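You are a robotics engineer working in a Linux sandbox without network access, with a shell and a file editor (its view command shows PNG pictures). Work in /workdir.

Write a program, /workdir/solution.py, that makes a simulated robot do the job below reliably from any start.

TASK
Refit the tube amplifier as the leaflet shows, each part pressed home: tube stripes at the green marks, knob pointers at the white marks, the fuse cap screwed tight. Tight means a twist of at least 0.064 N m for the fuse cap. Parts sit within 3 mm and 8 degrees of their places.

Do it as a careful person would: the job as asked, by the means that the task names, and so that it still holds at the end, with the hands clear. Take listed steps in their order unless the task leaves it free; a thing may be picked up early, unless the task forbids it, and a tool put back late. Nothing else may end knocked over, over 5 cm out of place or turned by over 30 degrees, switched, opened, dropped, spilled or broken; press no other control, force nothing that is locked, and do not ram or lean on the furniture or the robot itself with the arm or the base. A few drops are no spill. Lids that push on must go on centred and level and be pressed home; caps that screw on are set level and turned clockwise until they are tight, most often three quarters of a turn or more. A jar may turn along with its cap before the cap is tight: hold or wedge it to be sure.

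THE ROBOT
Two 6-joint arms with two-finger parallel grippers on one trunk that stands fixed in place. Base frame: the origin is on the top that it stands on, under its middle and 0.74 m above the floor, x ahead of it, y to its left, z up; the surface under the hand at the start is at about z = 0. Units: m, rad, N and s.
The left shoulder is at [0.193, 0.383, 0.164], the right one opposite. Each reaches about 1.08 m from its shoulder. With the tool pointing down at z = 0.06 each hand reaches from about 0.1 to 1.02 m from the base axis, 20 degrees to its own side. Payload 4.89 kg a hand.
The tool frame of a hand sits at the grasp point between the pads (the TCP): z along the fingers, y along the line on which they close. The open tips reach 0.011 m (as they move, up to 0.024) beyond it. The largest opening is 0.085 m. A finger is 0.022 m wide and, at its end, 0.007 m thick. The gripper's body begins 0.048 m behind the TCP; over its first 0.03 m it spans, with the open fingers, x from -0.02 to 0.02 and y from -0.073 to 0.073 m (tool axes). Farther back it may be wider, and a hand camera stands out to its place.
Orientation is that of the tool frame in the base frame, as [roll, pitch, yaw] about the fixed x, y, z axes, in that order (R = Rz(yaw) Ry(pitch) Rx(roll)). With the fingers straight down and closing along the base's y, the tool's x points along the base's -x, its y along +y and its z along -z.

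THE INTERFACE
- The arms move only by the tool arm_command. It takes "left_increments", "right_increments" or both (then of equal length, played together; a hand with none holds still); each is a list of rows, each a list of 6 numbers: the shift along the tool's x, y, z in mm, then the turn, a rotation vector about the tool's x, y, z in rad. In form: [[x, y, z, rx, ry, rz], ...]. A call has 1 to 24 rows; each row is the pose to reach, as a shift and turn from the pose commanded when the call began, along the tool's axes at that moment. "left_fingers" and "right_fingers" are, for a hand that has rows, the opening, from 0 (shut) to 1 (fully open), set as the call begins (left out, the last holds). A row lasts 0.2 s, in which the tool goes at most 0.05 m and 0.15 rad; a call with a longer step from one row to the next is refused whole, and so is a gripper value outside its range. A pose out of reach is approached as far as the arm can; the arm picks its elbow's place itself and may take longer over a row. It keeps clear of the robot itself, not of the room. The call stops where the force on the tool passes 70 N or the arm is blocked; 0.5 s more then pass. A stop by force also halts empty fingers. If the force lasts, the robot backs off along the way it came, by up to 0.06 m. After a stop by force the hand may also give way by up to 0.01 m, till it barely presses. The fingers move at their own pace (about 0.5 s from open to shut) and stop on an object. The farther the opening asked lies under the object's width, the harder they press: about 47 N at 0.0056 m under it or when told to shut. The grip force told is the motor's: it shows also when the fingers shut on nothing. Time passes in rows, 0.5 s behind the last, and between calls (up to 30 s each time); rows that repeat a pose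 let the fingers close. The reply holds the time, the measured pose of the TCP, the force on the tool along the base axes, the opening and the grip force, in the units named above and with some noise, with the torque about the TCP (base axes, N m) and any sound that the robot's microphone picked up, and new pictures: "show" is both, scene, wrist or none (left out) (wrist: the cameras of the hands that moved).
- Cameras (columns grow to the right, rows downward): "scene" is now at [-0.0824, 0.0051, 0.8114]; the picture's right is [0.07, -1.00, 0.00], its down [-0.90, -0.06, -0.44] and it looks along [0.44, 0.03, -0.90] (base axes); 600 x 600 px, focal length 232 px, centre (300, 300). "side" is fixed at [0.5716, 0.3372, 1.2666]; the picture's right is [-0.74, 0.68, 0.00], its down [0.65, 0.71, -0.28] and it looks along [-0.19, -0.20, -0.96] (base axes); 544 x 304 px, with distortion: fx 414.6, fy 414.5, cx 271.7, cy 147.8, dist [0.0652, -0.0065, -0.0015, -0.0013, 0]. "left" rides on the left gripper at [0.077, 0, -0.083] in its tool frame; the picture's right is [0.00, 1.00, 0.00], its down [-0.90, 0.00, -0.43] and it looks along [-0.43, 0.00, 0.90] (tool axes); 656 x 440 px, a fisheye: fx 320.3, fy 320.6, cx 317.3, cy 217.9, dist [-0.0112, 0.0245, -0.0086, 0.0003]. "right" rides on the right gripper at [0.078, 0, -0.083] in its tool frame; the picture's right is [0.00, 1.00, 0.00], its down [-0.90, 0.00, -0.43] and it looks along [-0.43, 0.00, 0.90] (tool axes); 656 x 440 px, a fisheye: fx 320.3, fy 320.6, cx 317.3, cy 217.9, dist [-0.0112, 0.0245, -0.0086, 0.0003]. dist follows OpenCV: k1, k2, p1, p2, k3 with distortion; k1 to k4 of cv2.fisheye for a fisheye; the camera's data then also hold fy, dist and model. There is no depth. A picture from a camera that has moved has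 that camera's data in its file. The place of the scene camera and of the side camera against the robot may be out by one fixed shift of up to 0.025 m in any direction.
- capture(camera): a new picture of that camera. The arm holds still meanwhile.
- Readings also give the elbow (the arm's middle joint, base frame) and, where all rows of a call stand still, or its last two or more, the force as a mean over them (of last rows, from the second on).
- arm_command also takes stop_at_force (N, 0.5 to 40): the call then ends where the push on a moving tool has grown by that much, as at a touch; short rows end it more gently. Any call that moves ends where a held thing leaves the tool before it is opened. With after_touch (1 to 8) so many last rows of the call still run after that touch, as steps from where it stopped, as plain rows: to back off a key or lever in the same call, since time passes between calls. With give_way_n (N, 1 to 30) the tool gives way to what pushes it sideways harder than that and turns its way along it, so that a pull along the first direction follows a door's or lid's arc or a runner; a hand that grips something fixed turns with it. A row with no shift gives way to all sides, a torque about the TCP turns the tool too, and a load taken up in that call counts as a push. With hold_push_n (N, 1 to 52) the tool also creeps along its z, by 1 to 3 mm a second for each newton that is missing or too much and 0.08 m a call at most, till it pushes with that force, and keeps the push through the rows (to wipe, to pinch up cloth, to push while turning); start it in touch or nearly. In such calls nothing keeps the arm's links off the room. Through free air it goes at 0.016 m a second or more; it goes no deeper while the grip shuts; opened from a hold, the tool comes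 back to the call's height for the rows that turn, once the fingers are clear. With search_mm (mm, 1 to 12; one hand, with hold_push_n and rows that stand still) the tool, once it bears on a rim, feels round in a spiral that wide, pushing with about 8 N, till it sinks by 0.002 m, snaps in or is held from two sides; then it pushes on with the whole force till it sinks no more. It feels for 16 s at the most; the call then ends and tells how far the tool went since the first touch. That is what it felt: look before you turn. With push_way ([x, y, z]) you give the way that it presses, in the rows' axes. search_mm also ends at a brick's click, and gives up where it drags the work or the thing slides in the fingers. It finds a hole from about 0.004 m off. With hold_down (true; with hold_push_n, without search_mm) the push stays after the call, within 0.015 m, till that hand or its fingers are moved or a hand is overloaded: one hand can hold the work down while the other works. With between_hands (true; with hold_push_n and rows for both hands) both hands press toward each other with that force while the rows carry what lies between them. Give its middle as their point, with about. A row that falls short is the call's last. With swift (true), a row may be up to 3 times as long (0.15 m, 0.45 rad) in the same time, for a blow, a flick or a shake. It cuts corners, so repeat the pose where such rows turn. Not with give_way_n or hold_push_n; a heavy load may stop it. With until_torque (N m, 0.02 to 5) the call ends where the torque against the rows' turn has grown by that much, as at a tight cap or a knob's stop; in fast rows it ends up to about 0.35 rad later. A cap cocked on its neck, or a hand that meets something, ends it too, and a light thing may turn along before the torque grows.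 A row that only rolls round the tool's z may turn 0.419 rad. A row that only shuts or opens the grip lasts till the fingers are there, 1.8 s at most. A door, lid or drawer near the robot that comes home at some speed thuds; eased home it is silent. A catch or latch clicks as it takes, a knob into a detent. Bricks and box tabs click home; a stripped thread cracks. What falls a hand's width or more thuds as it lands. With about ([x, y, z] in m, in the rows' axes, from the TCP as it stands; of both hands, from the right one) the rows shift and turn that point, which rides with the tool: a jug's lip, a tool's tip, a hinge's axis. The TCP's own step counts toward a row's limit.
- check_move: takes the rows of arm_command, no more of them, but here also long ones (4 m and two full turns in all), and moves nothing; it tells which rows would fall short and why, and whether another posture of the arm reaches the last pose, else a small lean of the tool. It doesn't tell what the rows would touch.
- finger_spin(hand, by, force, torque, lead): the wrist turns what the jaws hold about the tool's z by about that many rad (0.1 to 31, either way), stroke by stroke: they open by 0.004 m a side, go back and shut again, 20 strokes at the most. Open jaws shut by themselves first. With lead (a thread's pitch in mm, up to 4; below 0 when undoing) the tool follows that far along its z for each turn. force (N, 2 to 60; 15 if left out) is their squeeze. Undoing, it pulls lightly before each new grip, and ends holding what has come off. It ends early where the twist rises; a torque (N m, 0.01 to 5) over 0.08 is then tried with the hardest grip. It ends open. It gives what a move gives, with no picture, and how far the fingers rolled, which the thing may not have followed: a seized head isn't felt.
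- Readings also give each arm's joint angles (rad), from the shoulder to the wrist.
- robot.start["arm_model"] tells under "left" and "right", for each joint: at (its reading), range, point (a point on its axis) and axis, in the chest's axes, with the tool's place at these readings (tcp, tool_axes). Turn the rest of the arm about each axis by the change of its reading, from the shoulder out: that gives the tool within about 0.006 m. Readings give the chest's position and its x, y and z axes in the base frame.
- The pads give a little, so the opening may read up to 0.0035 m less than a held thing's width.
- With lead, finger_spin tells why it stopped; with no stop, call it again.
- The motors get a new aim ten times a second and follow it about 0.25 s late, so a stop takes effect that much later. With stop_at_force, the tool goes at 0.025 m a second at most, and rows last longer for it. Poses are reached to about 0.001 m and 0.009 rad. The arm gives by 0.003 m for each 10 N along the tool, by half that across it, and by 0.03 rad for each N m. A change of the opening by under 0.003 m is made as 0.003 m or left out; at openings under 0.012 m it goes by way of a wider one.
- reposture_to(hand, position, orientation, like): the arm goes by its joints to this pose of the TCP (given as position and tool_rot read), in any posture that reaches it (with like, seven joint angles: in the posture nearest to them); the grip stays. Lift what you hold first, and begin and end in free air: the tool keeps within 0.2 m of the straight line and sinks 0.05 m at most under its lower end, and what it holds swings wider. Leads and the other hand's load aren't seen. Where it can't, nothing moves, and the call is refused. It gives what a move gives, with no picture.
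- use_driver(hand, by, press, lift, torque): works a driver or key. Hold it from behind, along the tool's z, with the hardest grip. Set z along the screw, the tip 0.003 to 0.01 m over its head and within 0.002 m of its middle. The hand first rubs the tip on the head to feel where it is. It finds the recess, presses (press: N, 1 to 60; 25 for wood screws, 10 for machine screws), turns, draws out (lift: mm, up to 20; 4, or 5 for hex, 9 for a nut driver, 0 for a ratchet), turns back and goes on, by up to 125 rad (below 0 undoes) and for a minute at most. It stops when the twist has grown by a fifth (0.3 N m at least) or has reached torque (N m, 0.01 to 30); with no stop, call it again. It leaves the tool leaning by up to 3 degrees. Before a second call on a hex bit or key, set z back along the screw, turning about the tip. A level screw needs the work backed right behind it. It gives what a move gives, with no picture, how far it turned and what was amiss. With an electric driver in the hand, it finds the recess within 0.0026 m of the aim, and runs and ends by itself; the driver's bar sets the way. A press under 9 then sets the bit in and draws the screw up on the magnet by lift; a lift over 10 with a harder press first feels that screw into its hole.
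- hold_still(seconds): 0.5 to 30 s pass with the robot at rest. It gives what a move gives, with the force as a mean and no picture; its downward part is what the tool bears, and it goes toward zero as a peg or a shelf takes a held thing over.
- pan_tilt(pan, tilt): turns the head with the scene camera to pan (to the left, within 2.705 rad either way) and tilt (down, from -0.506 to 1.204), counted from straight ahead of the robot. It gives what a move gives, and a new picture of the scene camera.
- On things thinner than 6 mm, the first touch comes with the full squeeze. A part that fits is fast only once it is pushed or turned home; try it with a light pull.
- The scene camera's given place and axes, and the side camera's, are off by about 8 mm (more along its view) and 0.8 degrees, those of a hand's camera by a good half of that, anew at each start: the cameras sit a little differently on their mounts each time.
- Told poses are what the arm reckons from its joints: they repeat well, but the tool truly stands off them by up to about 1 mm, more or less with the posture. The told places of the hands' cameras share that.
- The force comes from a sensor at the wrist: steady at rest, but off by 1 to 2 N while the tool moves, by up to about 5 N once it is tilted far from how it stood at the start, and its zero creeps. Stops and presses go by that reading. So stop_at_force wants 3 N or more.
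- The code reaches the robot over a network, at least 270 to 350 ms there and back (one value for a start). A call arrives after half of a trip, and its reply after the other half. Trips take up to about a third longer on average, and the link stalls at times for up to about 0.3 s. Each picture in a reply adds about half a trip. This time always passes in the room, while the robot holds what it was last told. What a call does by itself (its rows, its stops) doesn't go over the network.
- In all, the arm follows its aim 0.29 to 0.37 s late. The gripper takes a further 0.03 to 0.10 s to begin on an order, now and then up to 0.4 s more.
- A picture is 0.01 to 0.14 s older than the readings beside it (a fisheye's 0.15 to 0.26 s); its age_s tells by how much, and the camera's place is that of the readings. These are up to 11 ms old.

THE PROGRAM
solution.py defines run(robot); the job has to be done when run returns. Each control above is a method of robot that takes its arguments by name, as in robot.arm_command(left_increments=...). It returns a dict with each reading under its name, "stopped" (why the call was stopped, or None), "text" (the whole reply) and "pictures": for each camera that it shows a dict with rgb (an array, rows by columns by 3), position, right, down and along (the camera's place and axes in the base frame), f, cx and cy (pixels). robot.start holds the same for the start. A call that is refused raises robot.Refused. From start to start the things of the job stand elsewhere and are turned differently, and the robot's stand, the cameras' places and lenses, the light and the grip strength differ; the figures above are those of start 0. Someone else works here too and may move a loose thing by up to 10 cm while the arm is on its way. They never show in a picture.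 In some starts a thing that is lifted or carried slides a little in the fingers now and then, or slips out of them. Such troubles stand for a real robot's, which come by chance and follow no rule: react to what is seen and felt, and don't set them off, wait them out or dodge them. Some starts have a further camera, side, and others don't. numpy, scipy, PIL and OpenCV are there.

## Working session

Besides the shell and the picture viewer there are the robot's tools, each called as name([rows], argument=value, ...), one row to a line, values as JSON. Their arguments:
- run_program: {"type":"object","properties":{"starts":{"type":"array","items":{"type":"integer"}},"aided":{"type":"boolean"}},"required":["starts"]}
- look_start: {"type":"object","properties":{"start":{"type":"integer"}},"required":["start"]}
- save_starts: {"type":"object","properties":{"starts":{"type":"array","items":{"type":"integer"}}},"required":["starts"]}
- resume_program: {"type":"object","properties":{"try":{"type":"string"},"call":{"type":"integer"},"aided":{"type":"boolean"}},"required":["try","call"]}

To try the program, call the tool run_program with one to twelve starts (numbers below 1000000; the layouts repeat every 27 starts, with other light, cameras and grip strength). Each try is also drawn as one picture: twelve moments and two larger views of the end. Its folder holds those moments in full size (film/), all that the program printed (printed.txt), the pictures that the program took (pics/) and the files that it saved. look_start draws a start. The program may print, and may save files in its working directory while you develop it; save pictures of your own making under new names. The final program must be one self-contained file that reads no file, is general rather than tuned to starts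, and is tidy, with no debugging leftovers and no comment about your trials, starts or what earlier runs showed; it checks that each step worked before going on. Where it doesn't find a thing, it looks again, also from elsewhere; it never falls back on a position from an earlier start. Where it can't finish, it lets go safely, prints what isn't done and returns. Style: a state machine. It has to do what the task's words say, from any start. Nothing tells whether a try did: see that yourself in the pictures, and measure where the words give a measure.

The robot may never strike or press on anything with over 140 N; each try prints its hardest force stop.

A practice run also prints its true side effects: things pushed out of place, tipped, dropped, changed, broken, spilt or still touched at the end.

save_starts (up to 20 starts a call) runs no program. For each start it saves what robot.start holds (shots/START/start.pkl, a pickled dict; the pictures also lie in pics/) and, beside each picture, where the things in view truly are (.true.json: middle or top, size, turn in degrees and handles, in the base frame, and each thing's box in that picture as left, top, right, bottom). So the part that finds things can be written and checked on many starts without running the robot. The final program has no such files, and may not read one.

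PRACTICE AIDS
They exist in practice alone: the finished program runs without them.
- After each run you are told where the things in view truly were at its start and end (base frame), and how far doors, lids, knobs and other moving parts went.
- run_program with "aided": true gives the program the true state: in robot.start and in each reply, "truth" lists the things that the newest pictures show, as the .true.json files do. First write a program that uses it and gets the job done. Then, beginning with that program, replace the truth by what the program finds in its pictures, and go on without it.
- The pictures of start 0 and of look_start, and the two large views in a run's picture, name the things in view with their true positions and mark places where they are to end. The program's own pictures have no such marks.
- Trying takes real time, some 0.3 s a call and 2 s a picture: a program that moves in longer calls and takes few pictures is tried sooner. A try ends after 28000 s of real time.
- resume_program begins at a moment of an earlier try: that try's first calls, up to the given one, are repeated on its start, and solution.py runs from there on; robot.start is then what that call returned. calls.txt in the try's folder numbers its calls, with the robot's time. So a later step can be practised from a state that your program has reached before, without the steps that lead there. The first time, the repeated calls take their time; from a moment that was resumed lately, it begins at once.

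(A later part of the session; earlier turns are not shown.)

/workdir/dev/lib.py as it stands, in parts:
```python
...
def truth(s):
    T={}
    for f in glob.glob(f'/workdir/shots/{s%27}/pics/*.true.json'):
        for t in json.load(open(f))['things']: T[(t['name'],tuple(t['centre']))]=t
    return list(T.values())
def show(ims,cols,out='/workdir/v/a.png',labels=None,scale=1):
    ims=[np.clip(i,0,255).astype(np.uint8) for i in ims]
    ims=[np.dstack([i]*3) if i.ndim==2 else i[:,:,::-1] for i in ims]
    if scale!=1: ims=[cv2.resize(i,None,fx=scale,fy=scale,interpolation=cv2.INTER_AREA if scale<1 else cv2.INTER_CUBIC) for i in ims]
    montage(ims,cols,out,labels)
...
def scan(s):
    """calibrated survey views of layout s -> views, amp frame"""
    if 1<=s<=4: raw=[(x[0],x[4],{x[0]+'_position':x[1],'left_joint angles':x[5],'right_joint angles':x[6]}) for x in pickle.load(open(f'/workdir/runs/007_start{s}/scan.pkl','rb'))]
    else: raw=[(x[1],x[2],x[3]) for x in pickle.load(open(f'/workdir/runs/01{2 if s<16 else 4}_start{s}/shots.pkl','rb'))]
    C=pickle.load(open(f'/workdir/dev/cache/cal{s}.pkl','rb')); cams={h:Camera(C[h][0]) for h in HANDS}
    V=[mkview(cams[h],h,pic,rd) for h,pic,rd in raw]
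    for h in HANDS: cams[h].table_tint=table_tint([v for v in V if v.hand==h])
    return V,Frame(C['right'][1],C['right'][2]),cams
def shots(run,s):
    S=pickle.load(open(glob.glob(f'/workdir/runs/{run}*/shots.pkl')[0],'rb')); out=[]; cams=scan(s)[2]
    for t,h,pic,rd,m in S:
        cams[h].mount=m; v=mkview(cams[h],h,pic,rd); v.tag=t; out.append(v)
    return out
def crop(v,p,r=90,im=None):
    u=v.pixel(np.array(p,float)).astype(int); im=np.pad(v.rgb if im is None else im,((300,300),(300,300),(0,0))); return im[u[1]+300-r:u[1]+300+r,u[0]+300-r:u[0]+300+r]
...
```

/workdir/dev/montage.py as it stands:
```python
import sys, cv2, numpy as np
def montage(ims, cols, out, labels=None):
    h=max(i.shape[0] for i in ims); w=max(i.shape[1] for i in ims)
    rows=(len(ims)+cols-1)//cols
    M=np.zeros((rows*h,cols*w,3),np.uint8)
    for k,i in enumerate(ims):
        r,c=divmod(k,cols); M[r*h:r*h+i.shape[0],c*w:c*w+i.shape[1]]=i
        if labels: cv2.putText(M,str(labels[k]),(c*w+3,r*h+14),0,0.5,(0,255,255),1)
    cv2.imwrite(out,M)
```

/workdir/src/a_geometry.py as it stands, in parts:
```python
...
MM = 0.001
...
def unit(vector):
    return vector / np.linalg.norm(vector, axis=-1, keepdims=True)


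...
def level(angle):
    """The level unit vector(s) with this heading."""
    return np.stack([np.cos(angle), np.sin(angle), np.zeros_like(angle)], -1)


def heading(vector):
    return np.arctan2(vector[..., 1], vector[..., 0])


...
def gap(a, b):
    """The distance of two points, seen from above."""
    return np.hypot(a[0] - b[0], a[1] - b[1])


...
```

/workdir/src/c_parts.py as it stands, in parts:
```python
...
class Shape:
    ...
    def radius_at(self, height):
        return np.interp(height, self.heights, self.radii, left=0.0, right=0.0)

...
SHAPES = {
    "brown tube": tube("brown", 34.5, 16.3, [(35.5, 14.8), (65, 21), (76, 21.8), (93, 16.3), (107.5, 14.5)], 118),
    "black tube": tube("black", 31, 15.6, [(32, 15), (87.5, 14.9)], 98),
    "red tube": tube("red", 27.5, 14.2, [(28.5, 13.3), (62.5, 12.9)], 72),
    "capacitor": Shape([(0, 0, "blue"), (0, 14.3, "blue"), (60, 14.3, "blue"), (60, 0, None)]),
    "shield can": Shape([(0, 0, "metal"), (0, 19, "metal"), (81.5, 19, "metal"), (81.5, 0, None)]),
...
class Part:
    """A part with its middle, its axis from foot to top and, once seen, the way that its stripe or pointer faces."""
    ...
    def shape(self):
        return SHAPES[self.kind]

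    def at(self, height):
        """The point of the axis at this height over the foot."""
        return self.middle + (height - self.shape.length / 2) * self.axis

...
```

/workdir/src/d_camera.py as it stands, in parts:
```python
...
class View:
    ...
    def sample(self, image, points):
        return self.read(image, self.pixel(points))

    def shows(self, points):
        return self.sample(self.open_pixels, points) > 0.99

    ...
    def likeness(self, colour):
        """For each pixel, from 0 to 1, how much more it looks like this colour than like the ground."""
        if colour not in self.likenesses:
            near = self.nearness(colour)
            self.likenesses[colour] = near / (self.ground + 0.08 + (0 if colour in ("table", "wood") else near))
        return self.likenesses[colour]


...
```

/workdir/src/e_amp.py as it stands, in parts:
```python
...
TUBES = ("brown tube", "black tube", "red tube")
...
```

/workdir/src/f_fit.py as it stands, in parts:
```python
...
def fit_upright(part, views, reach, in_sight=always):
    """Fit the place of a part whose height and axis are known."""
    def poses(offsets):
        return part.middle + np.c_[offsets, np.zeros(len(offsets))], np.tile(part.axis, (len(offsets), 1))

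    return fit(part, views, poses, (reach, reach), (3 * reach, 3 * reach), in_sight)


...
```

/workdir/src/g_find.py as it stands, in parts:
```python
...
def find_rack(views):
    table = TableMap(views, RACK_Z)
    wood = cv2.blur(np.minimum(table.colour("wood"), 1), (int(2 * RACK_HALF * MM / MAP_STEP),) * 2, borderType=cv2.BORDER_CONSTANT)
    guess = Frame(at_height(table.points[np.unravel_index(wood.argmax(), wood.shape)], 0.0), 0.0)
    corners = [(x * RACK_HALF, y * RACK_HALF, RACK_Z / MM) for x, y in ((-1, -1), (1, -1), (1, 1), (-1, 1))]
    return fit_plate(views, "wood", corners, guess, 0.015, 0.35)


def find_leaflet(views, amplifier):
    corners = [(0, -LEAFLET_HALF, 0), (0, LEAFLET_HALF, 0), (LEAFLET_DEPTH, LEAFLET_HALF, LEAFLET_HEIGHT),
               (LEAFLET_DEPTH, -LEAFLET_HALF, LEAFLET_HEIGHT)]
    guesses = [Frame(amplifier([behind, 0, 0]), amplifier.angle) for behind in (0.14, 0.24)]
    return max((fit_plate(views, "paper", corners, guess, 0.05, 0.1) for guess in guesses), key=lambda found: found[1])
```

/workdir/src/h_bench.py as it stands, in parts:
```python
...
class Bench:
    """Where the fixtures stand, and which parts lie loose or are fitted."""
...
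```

View /workdir/v/a.png

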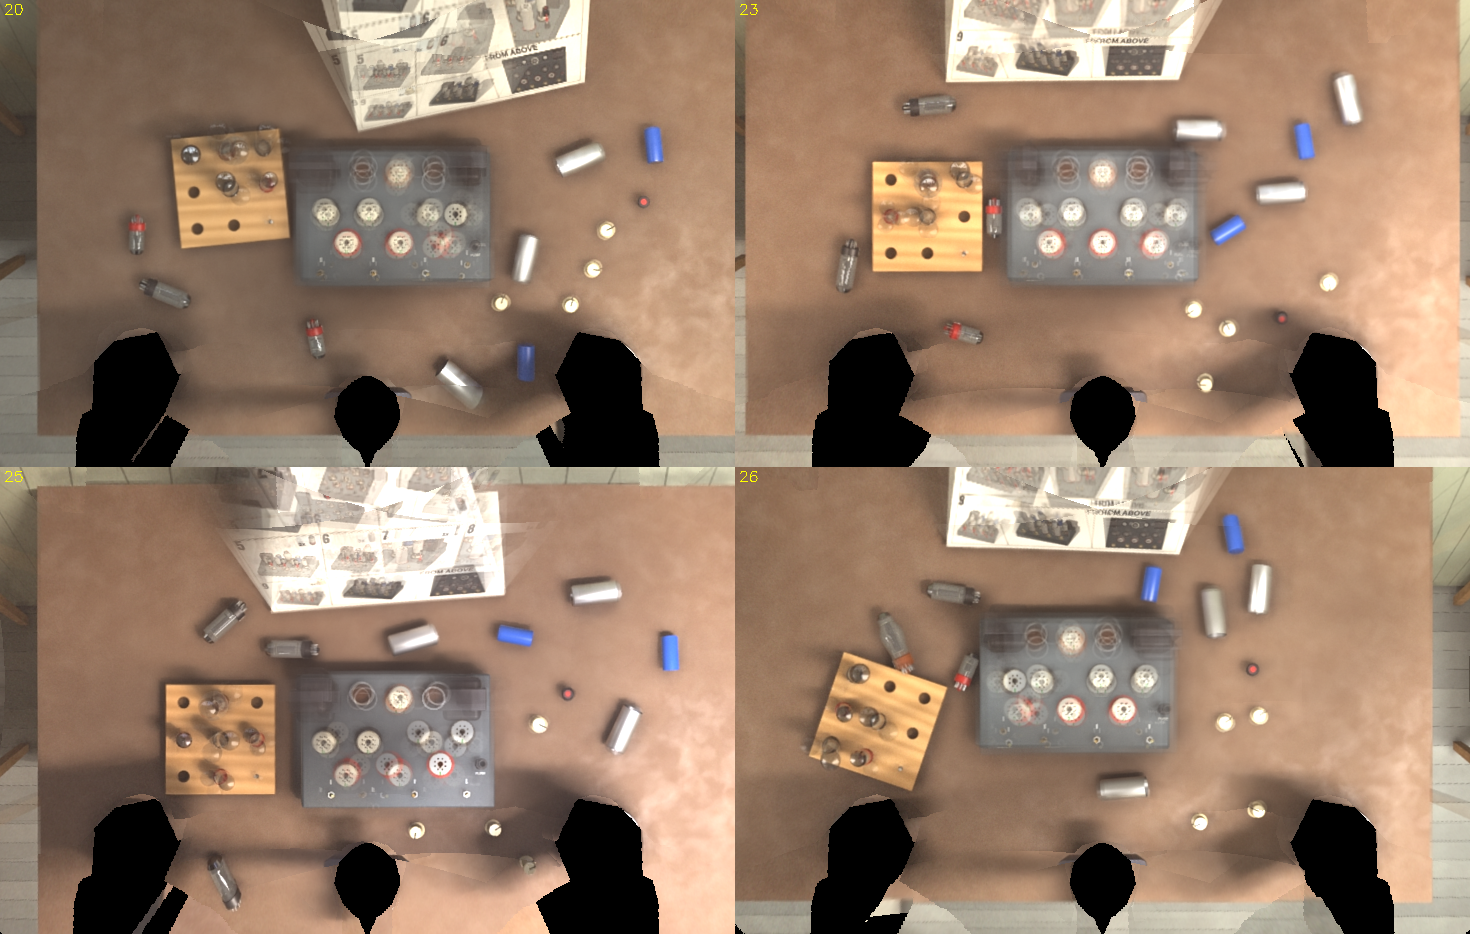

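```bash
cd /workdir
for r in 008_start0 009_start0 010_start0; do echo == $r; grep -E "step|try|search|took" runs/$r/printed.txt | sed -e 's/T \[[^]]*\]//' -e 's/yaw.*\[/[/' | cut -c1-150 | head -48; done
```

```text
== 008_start0
try 8 0 0 [362.1 165.9 159. ] F [-0.4, 0.2, 1.3]  w 0.0304 47.0 ["stopped in row 6 (left hand): the force on the tool changed by as much as was asked;
try 3 0 0 [356.1 165.9 146.5] F [-1.4, 0.0, 0.8]  w 0.0304 47.5 ["stopped in row 12 (left hand): the force on the tool changed by as much as was asked
try 0 2 0 [353.2 167.7 159.1] F [0.2, 0.0, 1.4]  w 0.0304 47.0 ["stopped in row 5 (left hand): the force on the tool changed by as much as was asked; 
try 0 0 20 [353.7 166.  159. ] F [0.1, 0.1, 1.2]  w 0.0304 46.5 ["stopped in row 6 (left hand): the force on the tool changed by as much as was asked;
try 0 0 10 [354.2 165.5 158.5] F [0.7, 0.8, 0.6]  w 0.0304 46.9 ["stopped in row 6 (left hand): the force on the tool changed by as much as was asked;
try 0 0 5 [354.8 166.1 157. ] F [-0.2, -0.2, -0.6]  w 0.0304 46.9 ["stopped in row 7 (left hand): the force on the tool changed by as much as was aske
try 0 1 0 [354.3 166.  146.3] F [0.8, 0.3, 1.7]  w 0.0304 46.9 ["stopped in row 13 (left hand): the force on the tool changed by as much as was asked;
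step [353.7 166.1 160.7] F [0.0, 0.2, 0.3]  w 0.0304 47.1 yaw 0.0 
step [353.7 165.2 158.4] F [0.0, 0.1, 0.3]  w 0.0304 47.0 yaw 0.0 
step [353.6 165.7 157.8] F [0.1, -0.3, 0.1]  w 0.0304 46.5 yaw -0.3 
step [353.9 165.8 156.4] F [0.4, 0.4, 0.7]  w 0.0304 47.0 yaw -0.3 
step [354.  166.1 156.3] F [0.7, 0.7, 0.4]  w 0.0304 47.2 yaw 0.2 
step [353.3 165.4 154.3] F [1.0, 1.5, 0.5]  w 0.0304 47.0 yaw 0.2 
step [353.6 165.8 154.2] F [1.6, 1.8, 0.6]  w 0.0304 46.7 yaw -0.3 
step [353.7 166.1 152.3] F [0.2, 1.7, 0.8]  w 0.0304 46.9 yaw 0.2 
step [353.8 165.6 152.1] F [-0.5, 2.5, 0.8]  w 0.0304 46.4 yaw 0.2 
step [353.6 165.5 150.7] F [0.5, 2.8, 0.6]  w 0.0304 47.1 yaw -0.3 
step [353.6 165.5 149.6] F [0.3, 0.1, 0.1]  w 0.0304 47.0 yaw 0.2 
step [353.6 165.5 149.5] F [0.0, -0.4, 0.4]  w 0.0304 46.8 yaw -0.3 
step [353.5 165.5 147.4] F [-0.2, 0.1, 0.6]  w 0.0304 46.5 yaw 0.2 
step [353.4 165.5 147.4] F [0.0, -0.1, 0.6]  w 0.0304 47.0 yaw 0.2 
step [354.5 165.7 146.2] F [-1.4, 0.4, 3.6]  w 0.0304 46.8 yaw -0.3 
step [353.6 166.  146.1] F [-0.7, 0.8, 5.6]  w 0.0304 47.0 yaw -0.3 
step [354.  165.9 146. ] F [-1.5, 0.6, 11.1]  w 0.0304 47.0 yaw 0.2 
step [354.1 165.6 145. ] F [-2.6, 1.3, 18.4]  w 0.0304 46.8 ['heard: snap']
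step [354.1 165.6 145. ] F [-2.0, 2.4, 25.8]  w 0.0304 47.2 yaw 0.1 
step [354.2 165.6 144.9] F [-4.0, 3.8, 36.5]  w 0.0304 47.3 yaw 0.1 
step [354.1 165.7 144.8] F [-3.6, 6.0, 49.2]  w 0.0304 46.9 yaw -0.1 
== 009_start0
try 0 -6 [428.4 101.4 129.1] F [0.0, 0.4, 1.7]  w 0.0288 46.8 ["stopped in row 6 (left hand): touch's li"]
try 2 0 [429.1 107.8 127.4] F [-1.1, 0.8, 0.9]  w 0.0288 46.7 ["stopped in row 6 (left hand): touch's li"]
try 0 2.5 [428.4 109.6 126.9] F [0.2, -2.9, 0.6]  w 0.0288 46.8 ["stopped in row 7 (left hand): touch's li"]
search [432.3 111.4 121.3] F [-0.7, -0.5, 1.5]  w 0.0288 46.0 [0.0039, 0.0019, -0.0043]', 'stopped in row 2 (left hand): it sank and bears again, or i
took 17.700000000000003
try 0 -6 [303.5 -38.2 119.9] F [-0.4, -0.1, 0.6]  w 0.0 34.2 yaw -0.1 
try 0 2.5 [303.8 -30.4 119.9] F [-0.1, 0.3, 1.0]  w 0.0 34.3 yaw 0.2 
search [304.2 -30.   95.1] F [-1.0, 1.3, 8.5]  w 0.0 34.3 [0.0001, 0.0, 0.0]']
took 19.599999999999994
try 0 0 [304.2 -32.6 136. ] F [0.3, -0.3, 2.1]  w 0.038 46.5 ["stopped in row 20 (left hand): touch's l"]
try 0 2.5 [303.8 -30.3 148.2] F [-0.4, -0.5, 0.6]  w 0.038 46.7 ["stopped in row 15 (left hand): touch's l"]
search [303.7 -32.7 134.2] F [-2.8, 5.8, 0.0]  w 0.038 46.0 [0.0001, -0.0019, -0.0017]', 'heard: snap', 'stopped in row 2 (left hand): it sank and bea
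took 10.399999999999977
try 0 0 [303.4 -95.6 100. ] F [0.2, 0.0, 1.1]  w 0.0 37.5 yaw 90.1 
try 1 0 [305.1 -95.6  99.9] F [-0.2, -0.2, 0.9]  w 0.0 37.3 yaw 89.8 
try 0 2 [303.7 -92.6 100.1] F [0.1, -0.3, 2.1]  w 0.0 36.9 yaw 90.1 
search [302.6 -93.4  99.9] F [2.2, -1.4, 9.5]  w 0.0 36.8 [-0.0009, -0.0007, 0.0]']
took 17.80000000000001
try 0 6 [256.6  97.9 102.2] F [0.0, -0.1, 0.8]  w 0.022 46.7 ["stopped in row 7 (right hand): touch's l"]
try 0 1 [256.3  92.  101.1] F [0.5, -1.0, 0.3]  w 0.022 46.7 ["stopped in row 8 (right hand): touch's l"]
try 0 2.5 [256.2  93.6 102.3] F [-0.1, 0.0, 1.2]  w 0.022 47.1 ["stopped in row 7 (right hand): touch's l"]
search [256.9  91.2  89.3] F [-0.1, -0.2, 2.1]  w 0.022 46.9 [0.0007, -0.0025, -0.013]', 'heard: snap', 'stopped in row 2 (right hand): it sank and be
took 5.800000000000011
== 010_start0
  step [427.8 108.5 130.2] F [-0.1, -0.1, 1.0]  w 0.0288 47.1 yaw -89.8 
  step [427.8 108.7 128.9] F [0.0, -0.3, 0.9]  w 0.0288 46.9 yaw -89.8 
  step [427.8 108.7 128.9] F [-0.3, -0.2, 1.1]  w 0.0288 46.3 yaw -89.8 
  step [428.  108.7 127.6] F [-0.2, -0.2, 1.1]  w 0.0288 46.8 yaw -89.8 
  step [428.1 108.6 126.8] F [0.2, 0.1, 1.3]  w 0.0288 46.9 yaw -89.8 
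  step [428.1 108.6 126.4] F [0.0, 0.1, 2.9]  w 0.0288 46.1 yaw -89.8 
  step [428.  108.3 126. ] F [-0.6, 0.2, 5.1]  w 0.0288 46.7 yaw -89.8 
  step [427.9 108.3 125.8] F [-0.3, 0.3, 6.1]  w 0.0288 47.1 yaw -89.8 
  step [428.  108.5 125.4] F [-1.2, 0.7, 8.0]  w 0.0288 47.2 yaw -89.8 
  step [427.8 108.5 125. ] F [0.3, 0.8, 10.1]  w 0.0288 46.7 yaw -89.8 
  step [427.8 108.6 124.7] F [-1.5, 1.1, 10.9]  w 0.0288 47.3 yaw -89.8 
  step [427.6 108.5 124.3] F [-0.5, 1.2, 12.5]  w 0.0288 46.3 yaw -89.8 
  step [428.  108.3 122.5] F [-2.2, 1.0, 12.1]  w 0.0288 46.7 yaw -89.8 
  step [427.8 108.3 122.5] F [-1.0, 1.1, 13.2]  w 0.0288 47.1 yaw -89.8 
  step [428.  108.3 122.4] F [-3.3, 1.4, 16.2]  w 0.0288 46.7 yaw -89.8 
  step [427.8 108.3 122.1] F [-2.1, 1.9, 18.1]  w 0.0288 46.8 yaw -89.8 
  step [428.  108.3 122.1] F [-3.7, 2.0, 19.0]  w 0.0288 46.8 yaw -89.8 
  step [428.2 108.4 121.9] F [-2.9, 2.2, 20.8]  w 0.0288 47.4 yaw -89.8 
  step [428.4 108.3 121.6] F [-4.8, 2.4, 23.4]  w 0.0288 46.7 yaw -89.8 
  step [428.2 108.3 121.4] F [-3.7, 2.9, 25.7]  w 0.0288 46.7 yaw -89.8 
  step [428.1 108.5 121. ] F [-5.7, 3.1, 28.4]  w 0.0288 46.9 yaw -89.8 
  step [428.  108.5 120.9] F [-4.4, 3.4, 28.6]  w 0.0288 47.0 yaw -89.8 
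  step [427.9 108.4 120.8] F [-4.7, 3.5, 30.7]  w 0.0288 46.8 yaw -89.8 
  step [427.9 108.1 117. ] F [-2.9, 3.5, 23.7]  w 0.0288 46.5 ['heard: snap']
try 0 -6 [304.  -38.7 137. ] F [-0.6, 0.2, 1.4]  w 0.0268 46.8 ["stopped in row 7 (left hand): touch's li"]
try 0 2.5 [304.2 -30.5 135.5] F [0.2, -2.1, 1.5]  w 0.0268 47.0 ["stopped in row 8 (left hand): touch's li"]
search [304.9 -32.5 123. ] F [0.0, -0.5, 1.8]  w 0.0268 47.4 [0.0006, -0.0021, -0.0127]', 'heard: snap', 'stopped in row 2 (left hand): it sank and be
took 3.9000000000000057
try 0 4 [303.5 -90.9 100.1] F [0.0, 0.1, 1.7]  w 0.0 35.9 ["stopped in row 17 (left hand): touch's l"]
try 0 1.5 [304.4 -93.7 100. ] F [0.3, 0.0, 1.3]  w 0.0 35.8 ["stopped in row 16 (left hand): touch's l"]
try 0 0 [304.3 -95.3  99.9] F [0.3, 0.5, 1.3]  w 0.0 35.9 ["stopped in row 17 (left hand): touch's l"]
  step [303.7 -95.5  99.9] F [-0.4, 0.2, 3.3]  w 0.0 37.8 yaw 90.1 
  step [303.7 -95.5  99.9] F [-0.6, 1.1, 5.8]  w 0.0 37.5 yaw 90.1 
  step [303.7 -95.5  99.8] F [-1.0, 1.8, 8.0]  w 0.0 37.2 yaw 90.1 
  step [303.7 -95.5  99.8] F [-1.4, 2.3, 10.4]  w 0.0 37.1 yaw 90.1 
  step [303.7 -95.5  99.8] F [-1.9, 2.8, 12.8]  w 0.0 37.5 yaw 90.1 
  step [303.7 -95.5  99.8] F [-2.5, 3.3, 15.3]  w 0.0 37.6 yaw 90.1 
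  step [303.7 -95.5  99.8] F [-3.0, 3.9, 17.9]  w 0.0 37.5 yaw 90.1 
  step [303.7 -95.5  99.8] F [-3.2, 4.5, 20.0]  w 0.0 37.3 yaw 90.1 
```

```bash
cd /workdir/dev && export OMP_NUM_THREADS=1 OPENBLAS_NUM_THREADS=1 && cat > t12.py <<'E'
from lib import *
ims=[];L=[]
for run in ('009','010','011'):
    V=shots(run,0); print(run,[(i,v.tag) for i,v in enumerate(V) if v.tag!='touch'])
V=shots('013',12); print([(i,v.tag) for i,v in enumerate(V)])
E
python3 t12.py; python3 - <<'E'
import pickle
S=pickle.load(open('/workdir/runs/008_start0/shots.pkl','rb')); print([(i,s[0]) for i,s in enumerate(S)])
E
```

```text
009 [(0, 'above'), (1, 'lying'), (2, 'before take'), (3, 'around'), (4, 'giver'), (5, 'giver back'), (6, 'taken'), (7, 'held'), (11, 'in'), (12, 'after'), (13, 'held'), (16, 'in'), (17, 'after'), (18, 'above'), (19, 'lying'), (20, 'before take'), (21, 'around'), (22, 'giver'), (23, 'giver back'), (24, 'taken'), (25, 'held'), (28, 'in'), (29, 'after'), (30, 'fuse above'), (31, 'held'), (35, 'in'), (36, 'after'), (37, 'knob above'), (38, 'held'), (42, 'in'), (43, 'after')]
010 [(0, 'above'), (1, 'lying'), (2, 'before take'), (3, 'around'), (4, 'giver'), (5, 'giver back'), (6, 'taken'), (7, 'held'), (8, 'in'), (9, 'after'), (10, 'held'), (13, 'in'), (14, 'after'), (15, 'fuse above'), (16, 'held'), (20, 'after'), (21, 'cap'), (22, 'cap'), (23, 'held'), (25, 'after'), (26, 'above'), (27, 'lying'), (28, 'before take'), (29, 'around'), (30, 'giver'), (31, 'giver back'), (32, 'taken'), (33, 'held'), (34, 'after'), (35, 'amp')]
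011 [(0, 'fuse above'), (1, 'around'), (2, 'gripped'), (3, 'held'), (7, 'released'), (8, 'after'), (9, 'after push'), (10, 'held'), (12, 'after'), (13, 'above'), (14, 'lying'), (15, 'before take'), (16, 'around'), (17, 'giver'), (18, 'giver back'), (19, 'taken'), (20, 'held'), (21, 'hover')]
[(0, 'black'), (1, 'black'), (2, 'black'), (3, 'red'), (4, 'red'), (5, 'red'), (6, 'brown up'), (7, 'brown up'), (8, 'brown up'), (9, 'black up'), (10, 'black up'), (11, 'black up'), (12, 'red up'), (13, 'red up'), (14, 'red up'), (15, 'gap'), (16, 'push'), (17, 'push'), (18, 'push'), (19, 'push'), (20, 'pushed'), (21, 'can'), (22, 'can'), (23, 'can'), (24, 'capacitor'), (25, 'capacitor'), (26, 'capacitor'), (27, 'knob'), (28, 'knob'), (29, 'knob')]
[(0, 'side85'), (1, 'side40'), (2, 'side0'), (3, 'front85'), (4, 'own85'), (5, 'front40'), (6, 'own40'), (7, 'front20'), (8, 'own20'), (9, 'front0'), (10, 'own0'), (11, 'above'), (12, 'around'), (13, 'gripped'), (14, 'held'), (15, 'over'), (16, 'in'), (17, 'after')]
```

```bash
cd /workdir/dev && export OMP_NUM_THREADS=1 OPENBLAS_NUM_THREADS=1 && cat > t12.py <<'E'
from lib import *
A=shots('009',0);Bq=shots('010',0);C=shots('011',0);D=shots('008',0)
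sel=[D[14],D[15],Bq[10],C[19],C[21],C[18],A[25],A[7],A[38],C[3],C[10],A[23]]
show([v.rgb[0:330,158:478]*1.2 for v in sel],4,labels=[v.tag for v in sel])
E
python3 t12.py
```

```text
(no output)
```

View /workdir/v/a.png

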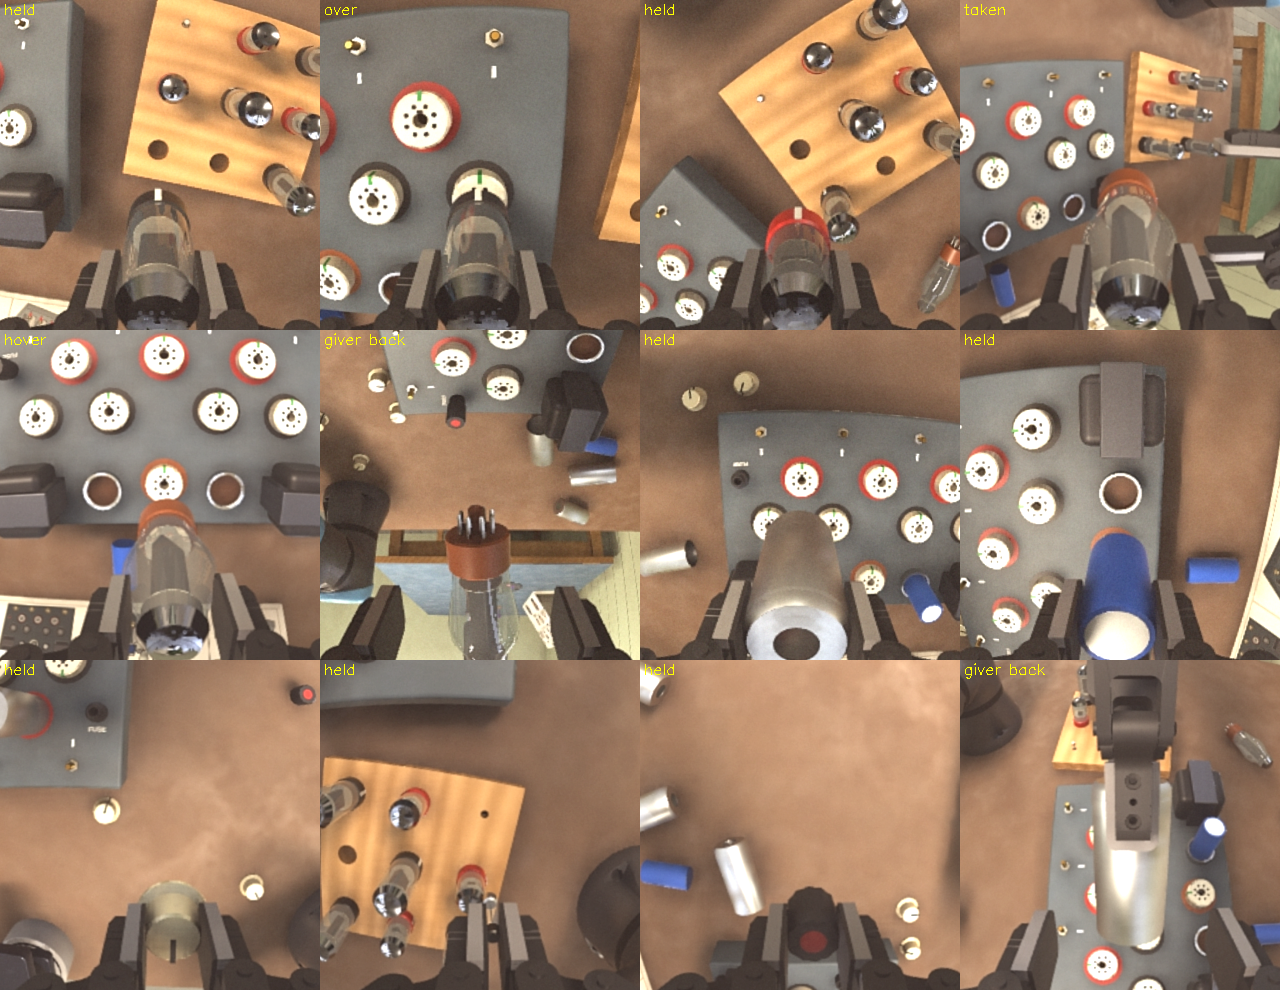

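```bash
cd /workdir/dev && export OMP_NUM_THREADS=1 OPENBLAS_NUM_THREADS=1 && cat > t12.py <<'E'
from lib import *
ims=[];L=[]
for s in (12,3,17,25):
    V,amp,_=scan(s)
    for o in [o for o in truth(s) if 'can' in o['name']][:2]:
        c=np.array(o['centre']); yaw=np.radians([v for k,v in o.items() if 'turn' in k or 'yaw' in k][0])
        for sg in (1,-1):
            best=None
            for d in (level(yaw)*sg,):
                e=c+0.041*d
                vs=[v for v in V if v.shows(e[None])[0]]
                v=max(vs,key=lambda v:unit(v.place-e)@d/np.linalg.norm(v.place-e)**2)
                ims.append(cv2.resize(crop(v,e,30)*1.2,None,fx=2.5,fy=2.5,interpolation=cv2.INTER_CUBIC)); L.append(f'{s} {sg}')
V=shots('013',12); T=truth(12)
for i in (21,22,23,24,25,26,27,28):
    v=V[i]; name={'can':'can','capacitor':'capac','knob':'knob'}[v.tag]; o=min([o for o in T if name in o['name']],key=lambda o:gap(o['centre'],v.tcp))
    ims.append(cv2.resize(crop(v,o['centre'],110)*1.2,(150,150),interpolation=cv2.INTER_AREA)); L.append(v.tag)
print(T[0])
show(ims,8,labels=L)
E
python3 t12.py
```

```text
{'name': 'cartridge fuse', 'centre': [0.284, 0.299, 0.02], 'size': [0.006, 0.006, 0.032], 'yaw': -90.0, 'tilt': 0, 'foot_top_z': [0.004, 0.036], 'box': [176, 43, 186, 52]}
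```

View /workdir/v/a.png

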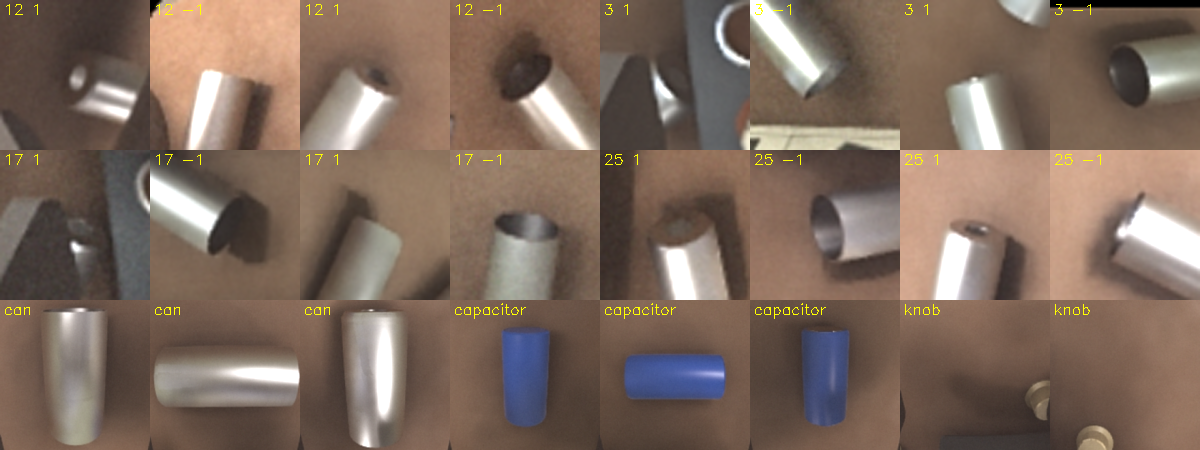

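```bash
cd /workdir/dev && export OMP_NUM_THREADS=1 OPENBLAS_NUM_THREADS=1 && cat > t13.py <<'E'
from lib import *
NAME={'brown based tube':'brown tube','black based tube':'black tube','red based tube':'red tube','blue capacitor':'capacitor','shield can':'shield can','pointer knob':'knob','cartridge fuse':'fuse'}
from multiprocessing import Pool
def band(part,views,b,colour):
    tot=W=0
    for v in views:
        ang=heading(v.place-part.middle)+np.radians([-50,-30,30,50]); 
        P=(part.at(0.0245)+part.shape.radius_at(0.0245-part.shape.length/2)*level(ang))
        ok=v.shows(P)
        d=v.place-part.middle; w=np.hypot(d[0],d[1])**2/np.linalg.norm(d)**6
        tot+=w*(v.sample(v.likeness(colour),P)*ok).sum(); W+=w*ok.sum()
    return tot/(W+1e-9)
def one(s):
    V,amp,_=scan(s); b=Bench(amp,find_rack(V)[0],find_leaflet(V,amp)[0]); T=truth(s); out=[]
    for x,y in product((-1,0,1),repeat=2):
        hole=b.rack([x*RACK_PITCH,y*RACK_PITCH,0]); o=[o for o in T if gap(o['centre'],hole)<0.01]
        ps=[fit_upright(Part(kind, hole + (6 * MM + SHAPES[kind].length / 2) * Z, Z), V, MM, b.in_sight) for kind in TUBES]
        out.append((s,NAME[o[0]['name']] if o else 'none',[p.score for p in ps],[band(p,V,b,c) for p,c in zip(ps,('brown','black','red'))]))
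    return out
if __name__=='__main__':
    R=sum(Pool(2).map(one,range(27),1),[])
    pickle.dump(R,open('cache/t13.pkl','wb'))
    for k in list(TUBES)+['none','fuse']:
        X_=np.array([r[2]+r[3] for r in R if r[1]==k]); print(k,len(X_)); print(np.round(np.percentile(X_,[0,10,50,90,100],axis=0),2))
E
time python3 t13.py
```

```text
brown tube 14
[[0.31 0.23 0.27 0.47 0.   0.23]
 [0.32 0.24 0.28 0.49 0.   0.25]
 [0.34 0.25 0.3  0.73 0.03 0.42]
 [0.36 0.27 0.32 0.81 0.15 0.48]
 [0.38 0.29 0.34 0.83 0.18 0.5 ]]
black tube 52
[[0.17 0.27 0.25 0.09 0.21 0.02]
 [0.18 0.28 0.26 0.11 0.28 0.02]
 [0.2  0.3  0.28 0.16 0.34 0.03]
 [0.21 0.33 0.31 0.22 0.44 0.04]
 [0.22 0.35 0.33 0.27 0.64 0.05]]
red tube 54
[[0.17 0.19 0.33 0.37 0.   0.36]
 [0.18 0.2  0.35 0.42 0.   0.44]
 [0.2  0.21 0.38 0.55 0.   0.79]
 [0.23 0.23 0.4  0.65 0.14 0.84]
 [0.25 0.27 0.41 0.66 0.24 0.86]]
none 97
[[0.06 0.06 0.06 0.05 0.   0.01]
 [0.09 0.09 0.12 0.08 0.   0.03]
 [0.11 0.11 0.13 0.12 0.01 0.04]
 [0.13 0.12 0.14 0.2  0.15 0.06]
 [0.14 0.14 0.17 0.23 0.25 0.06]]
fuse 26
[[0.07 0.05 0.06 0.02 0.   0.  ]
 [0.08 0.07 0.06 0.02 0.   0.  ]
 [0.09 0.07 0.07 0.04 0.   0.  ]
 [0.1  0.08 0.08 0.05 0.   0.01]
 [0.11 0.09 0.09 0.13 0.   0.02]]
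real	1m50.224s
user	3m26.574s
sys	0m2.536s
```

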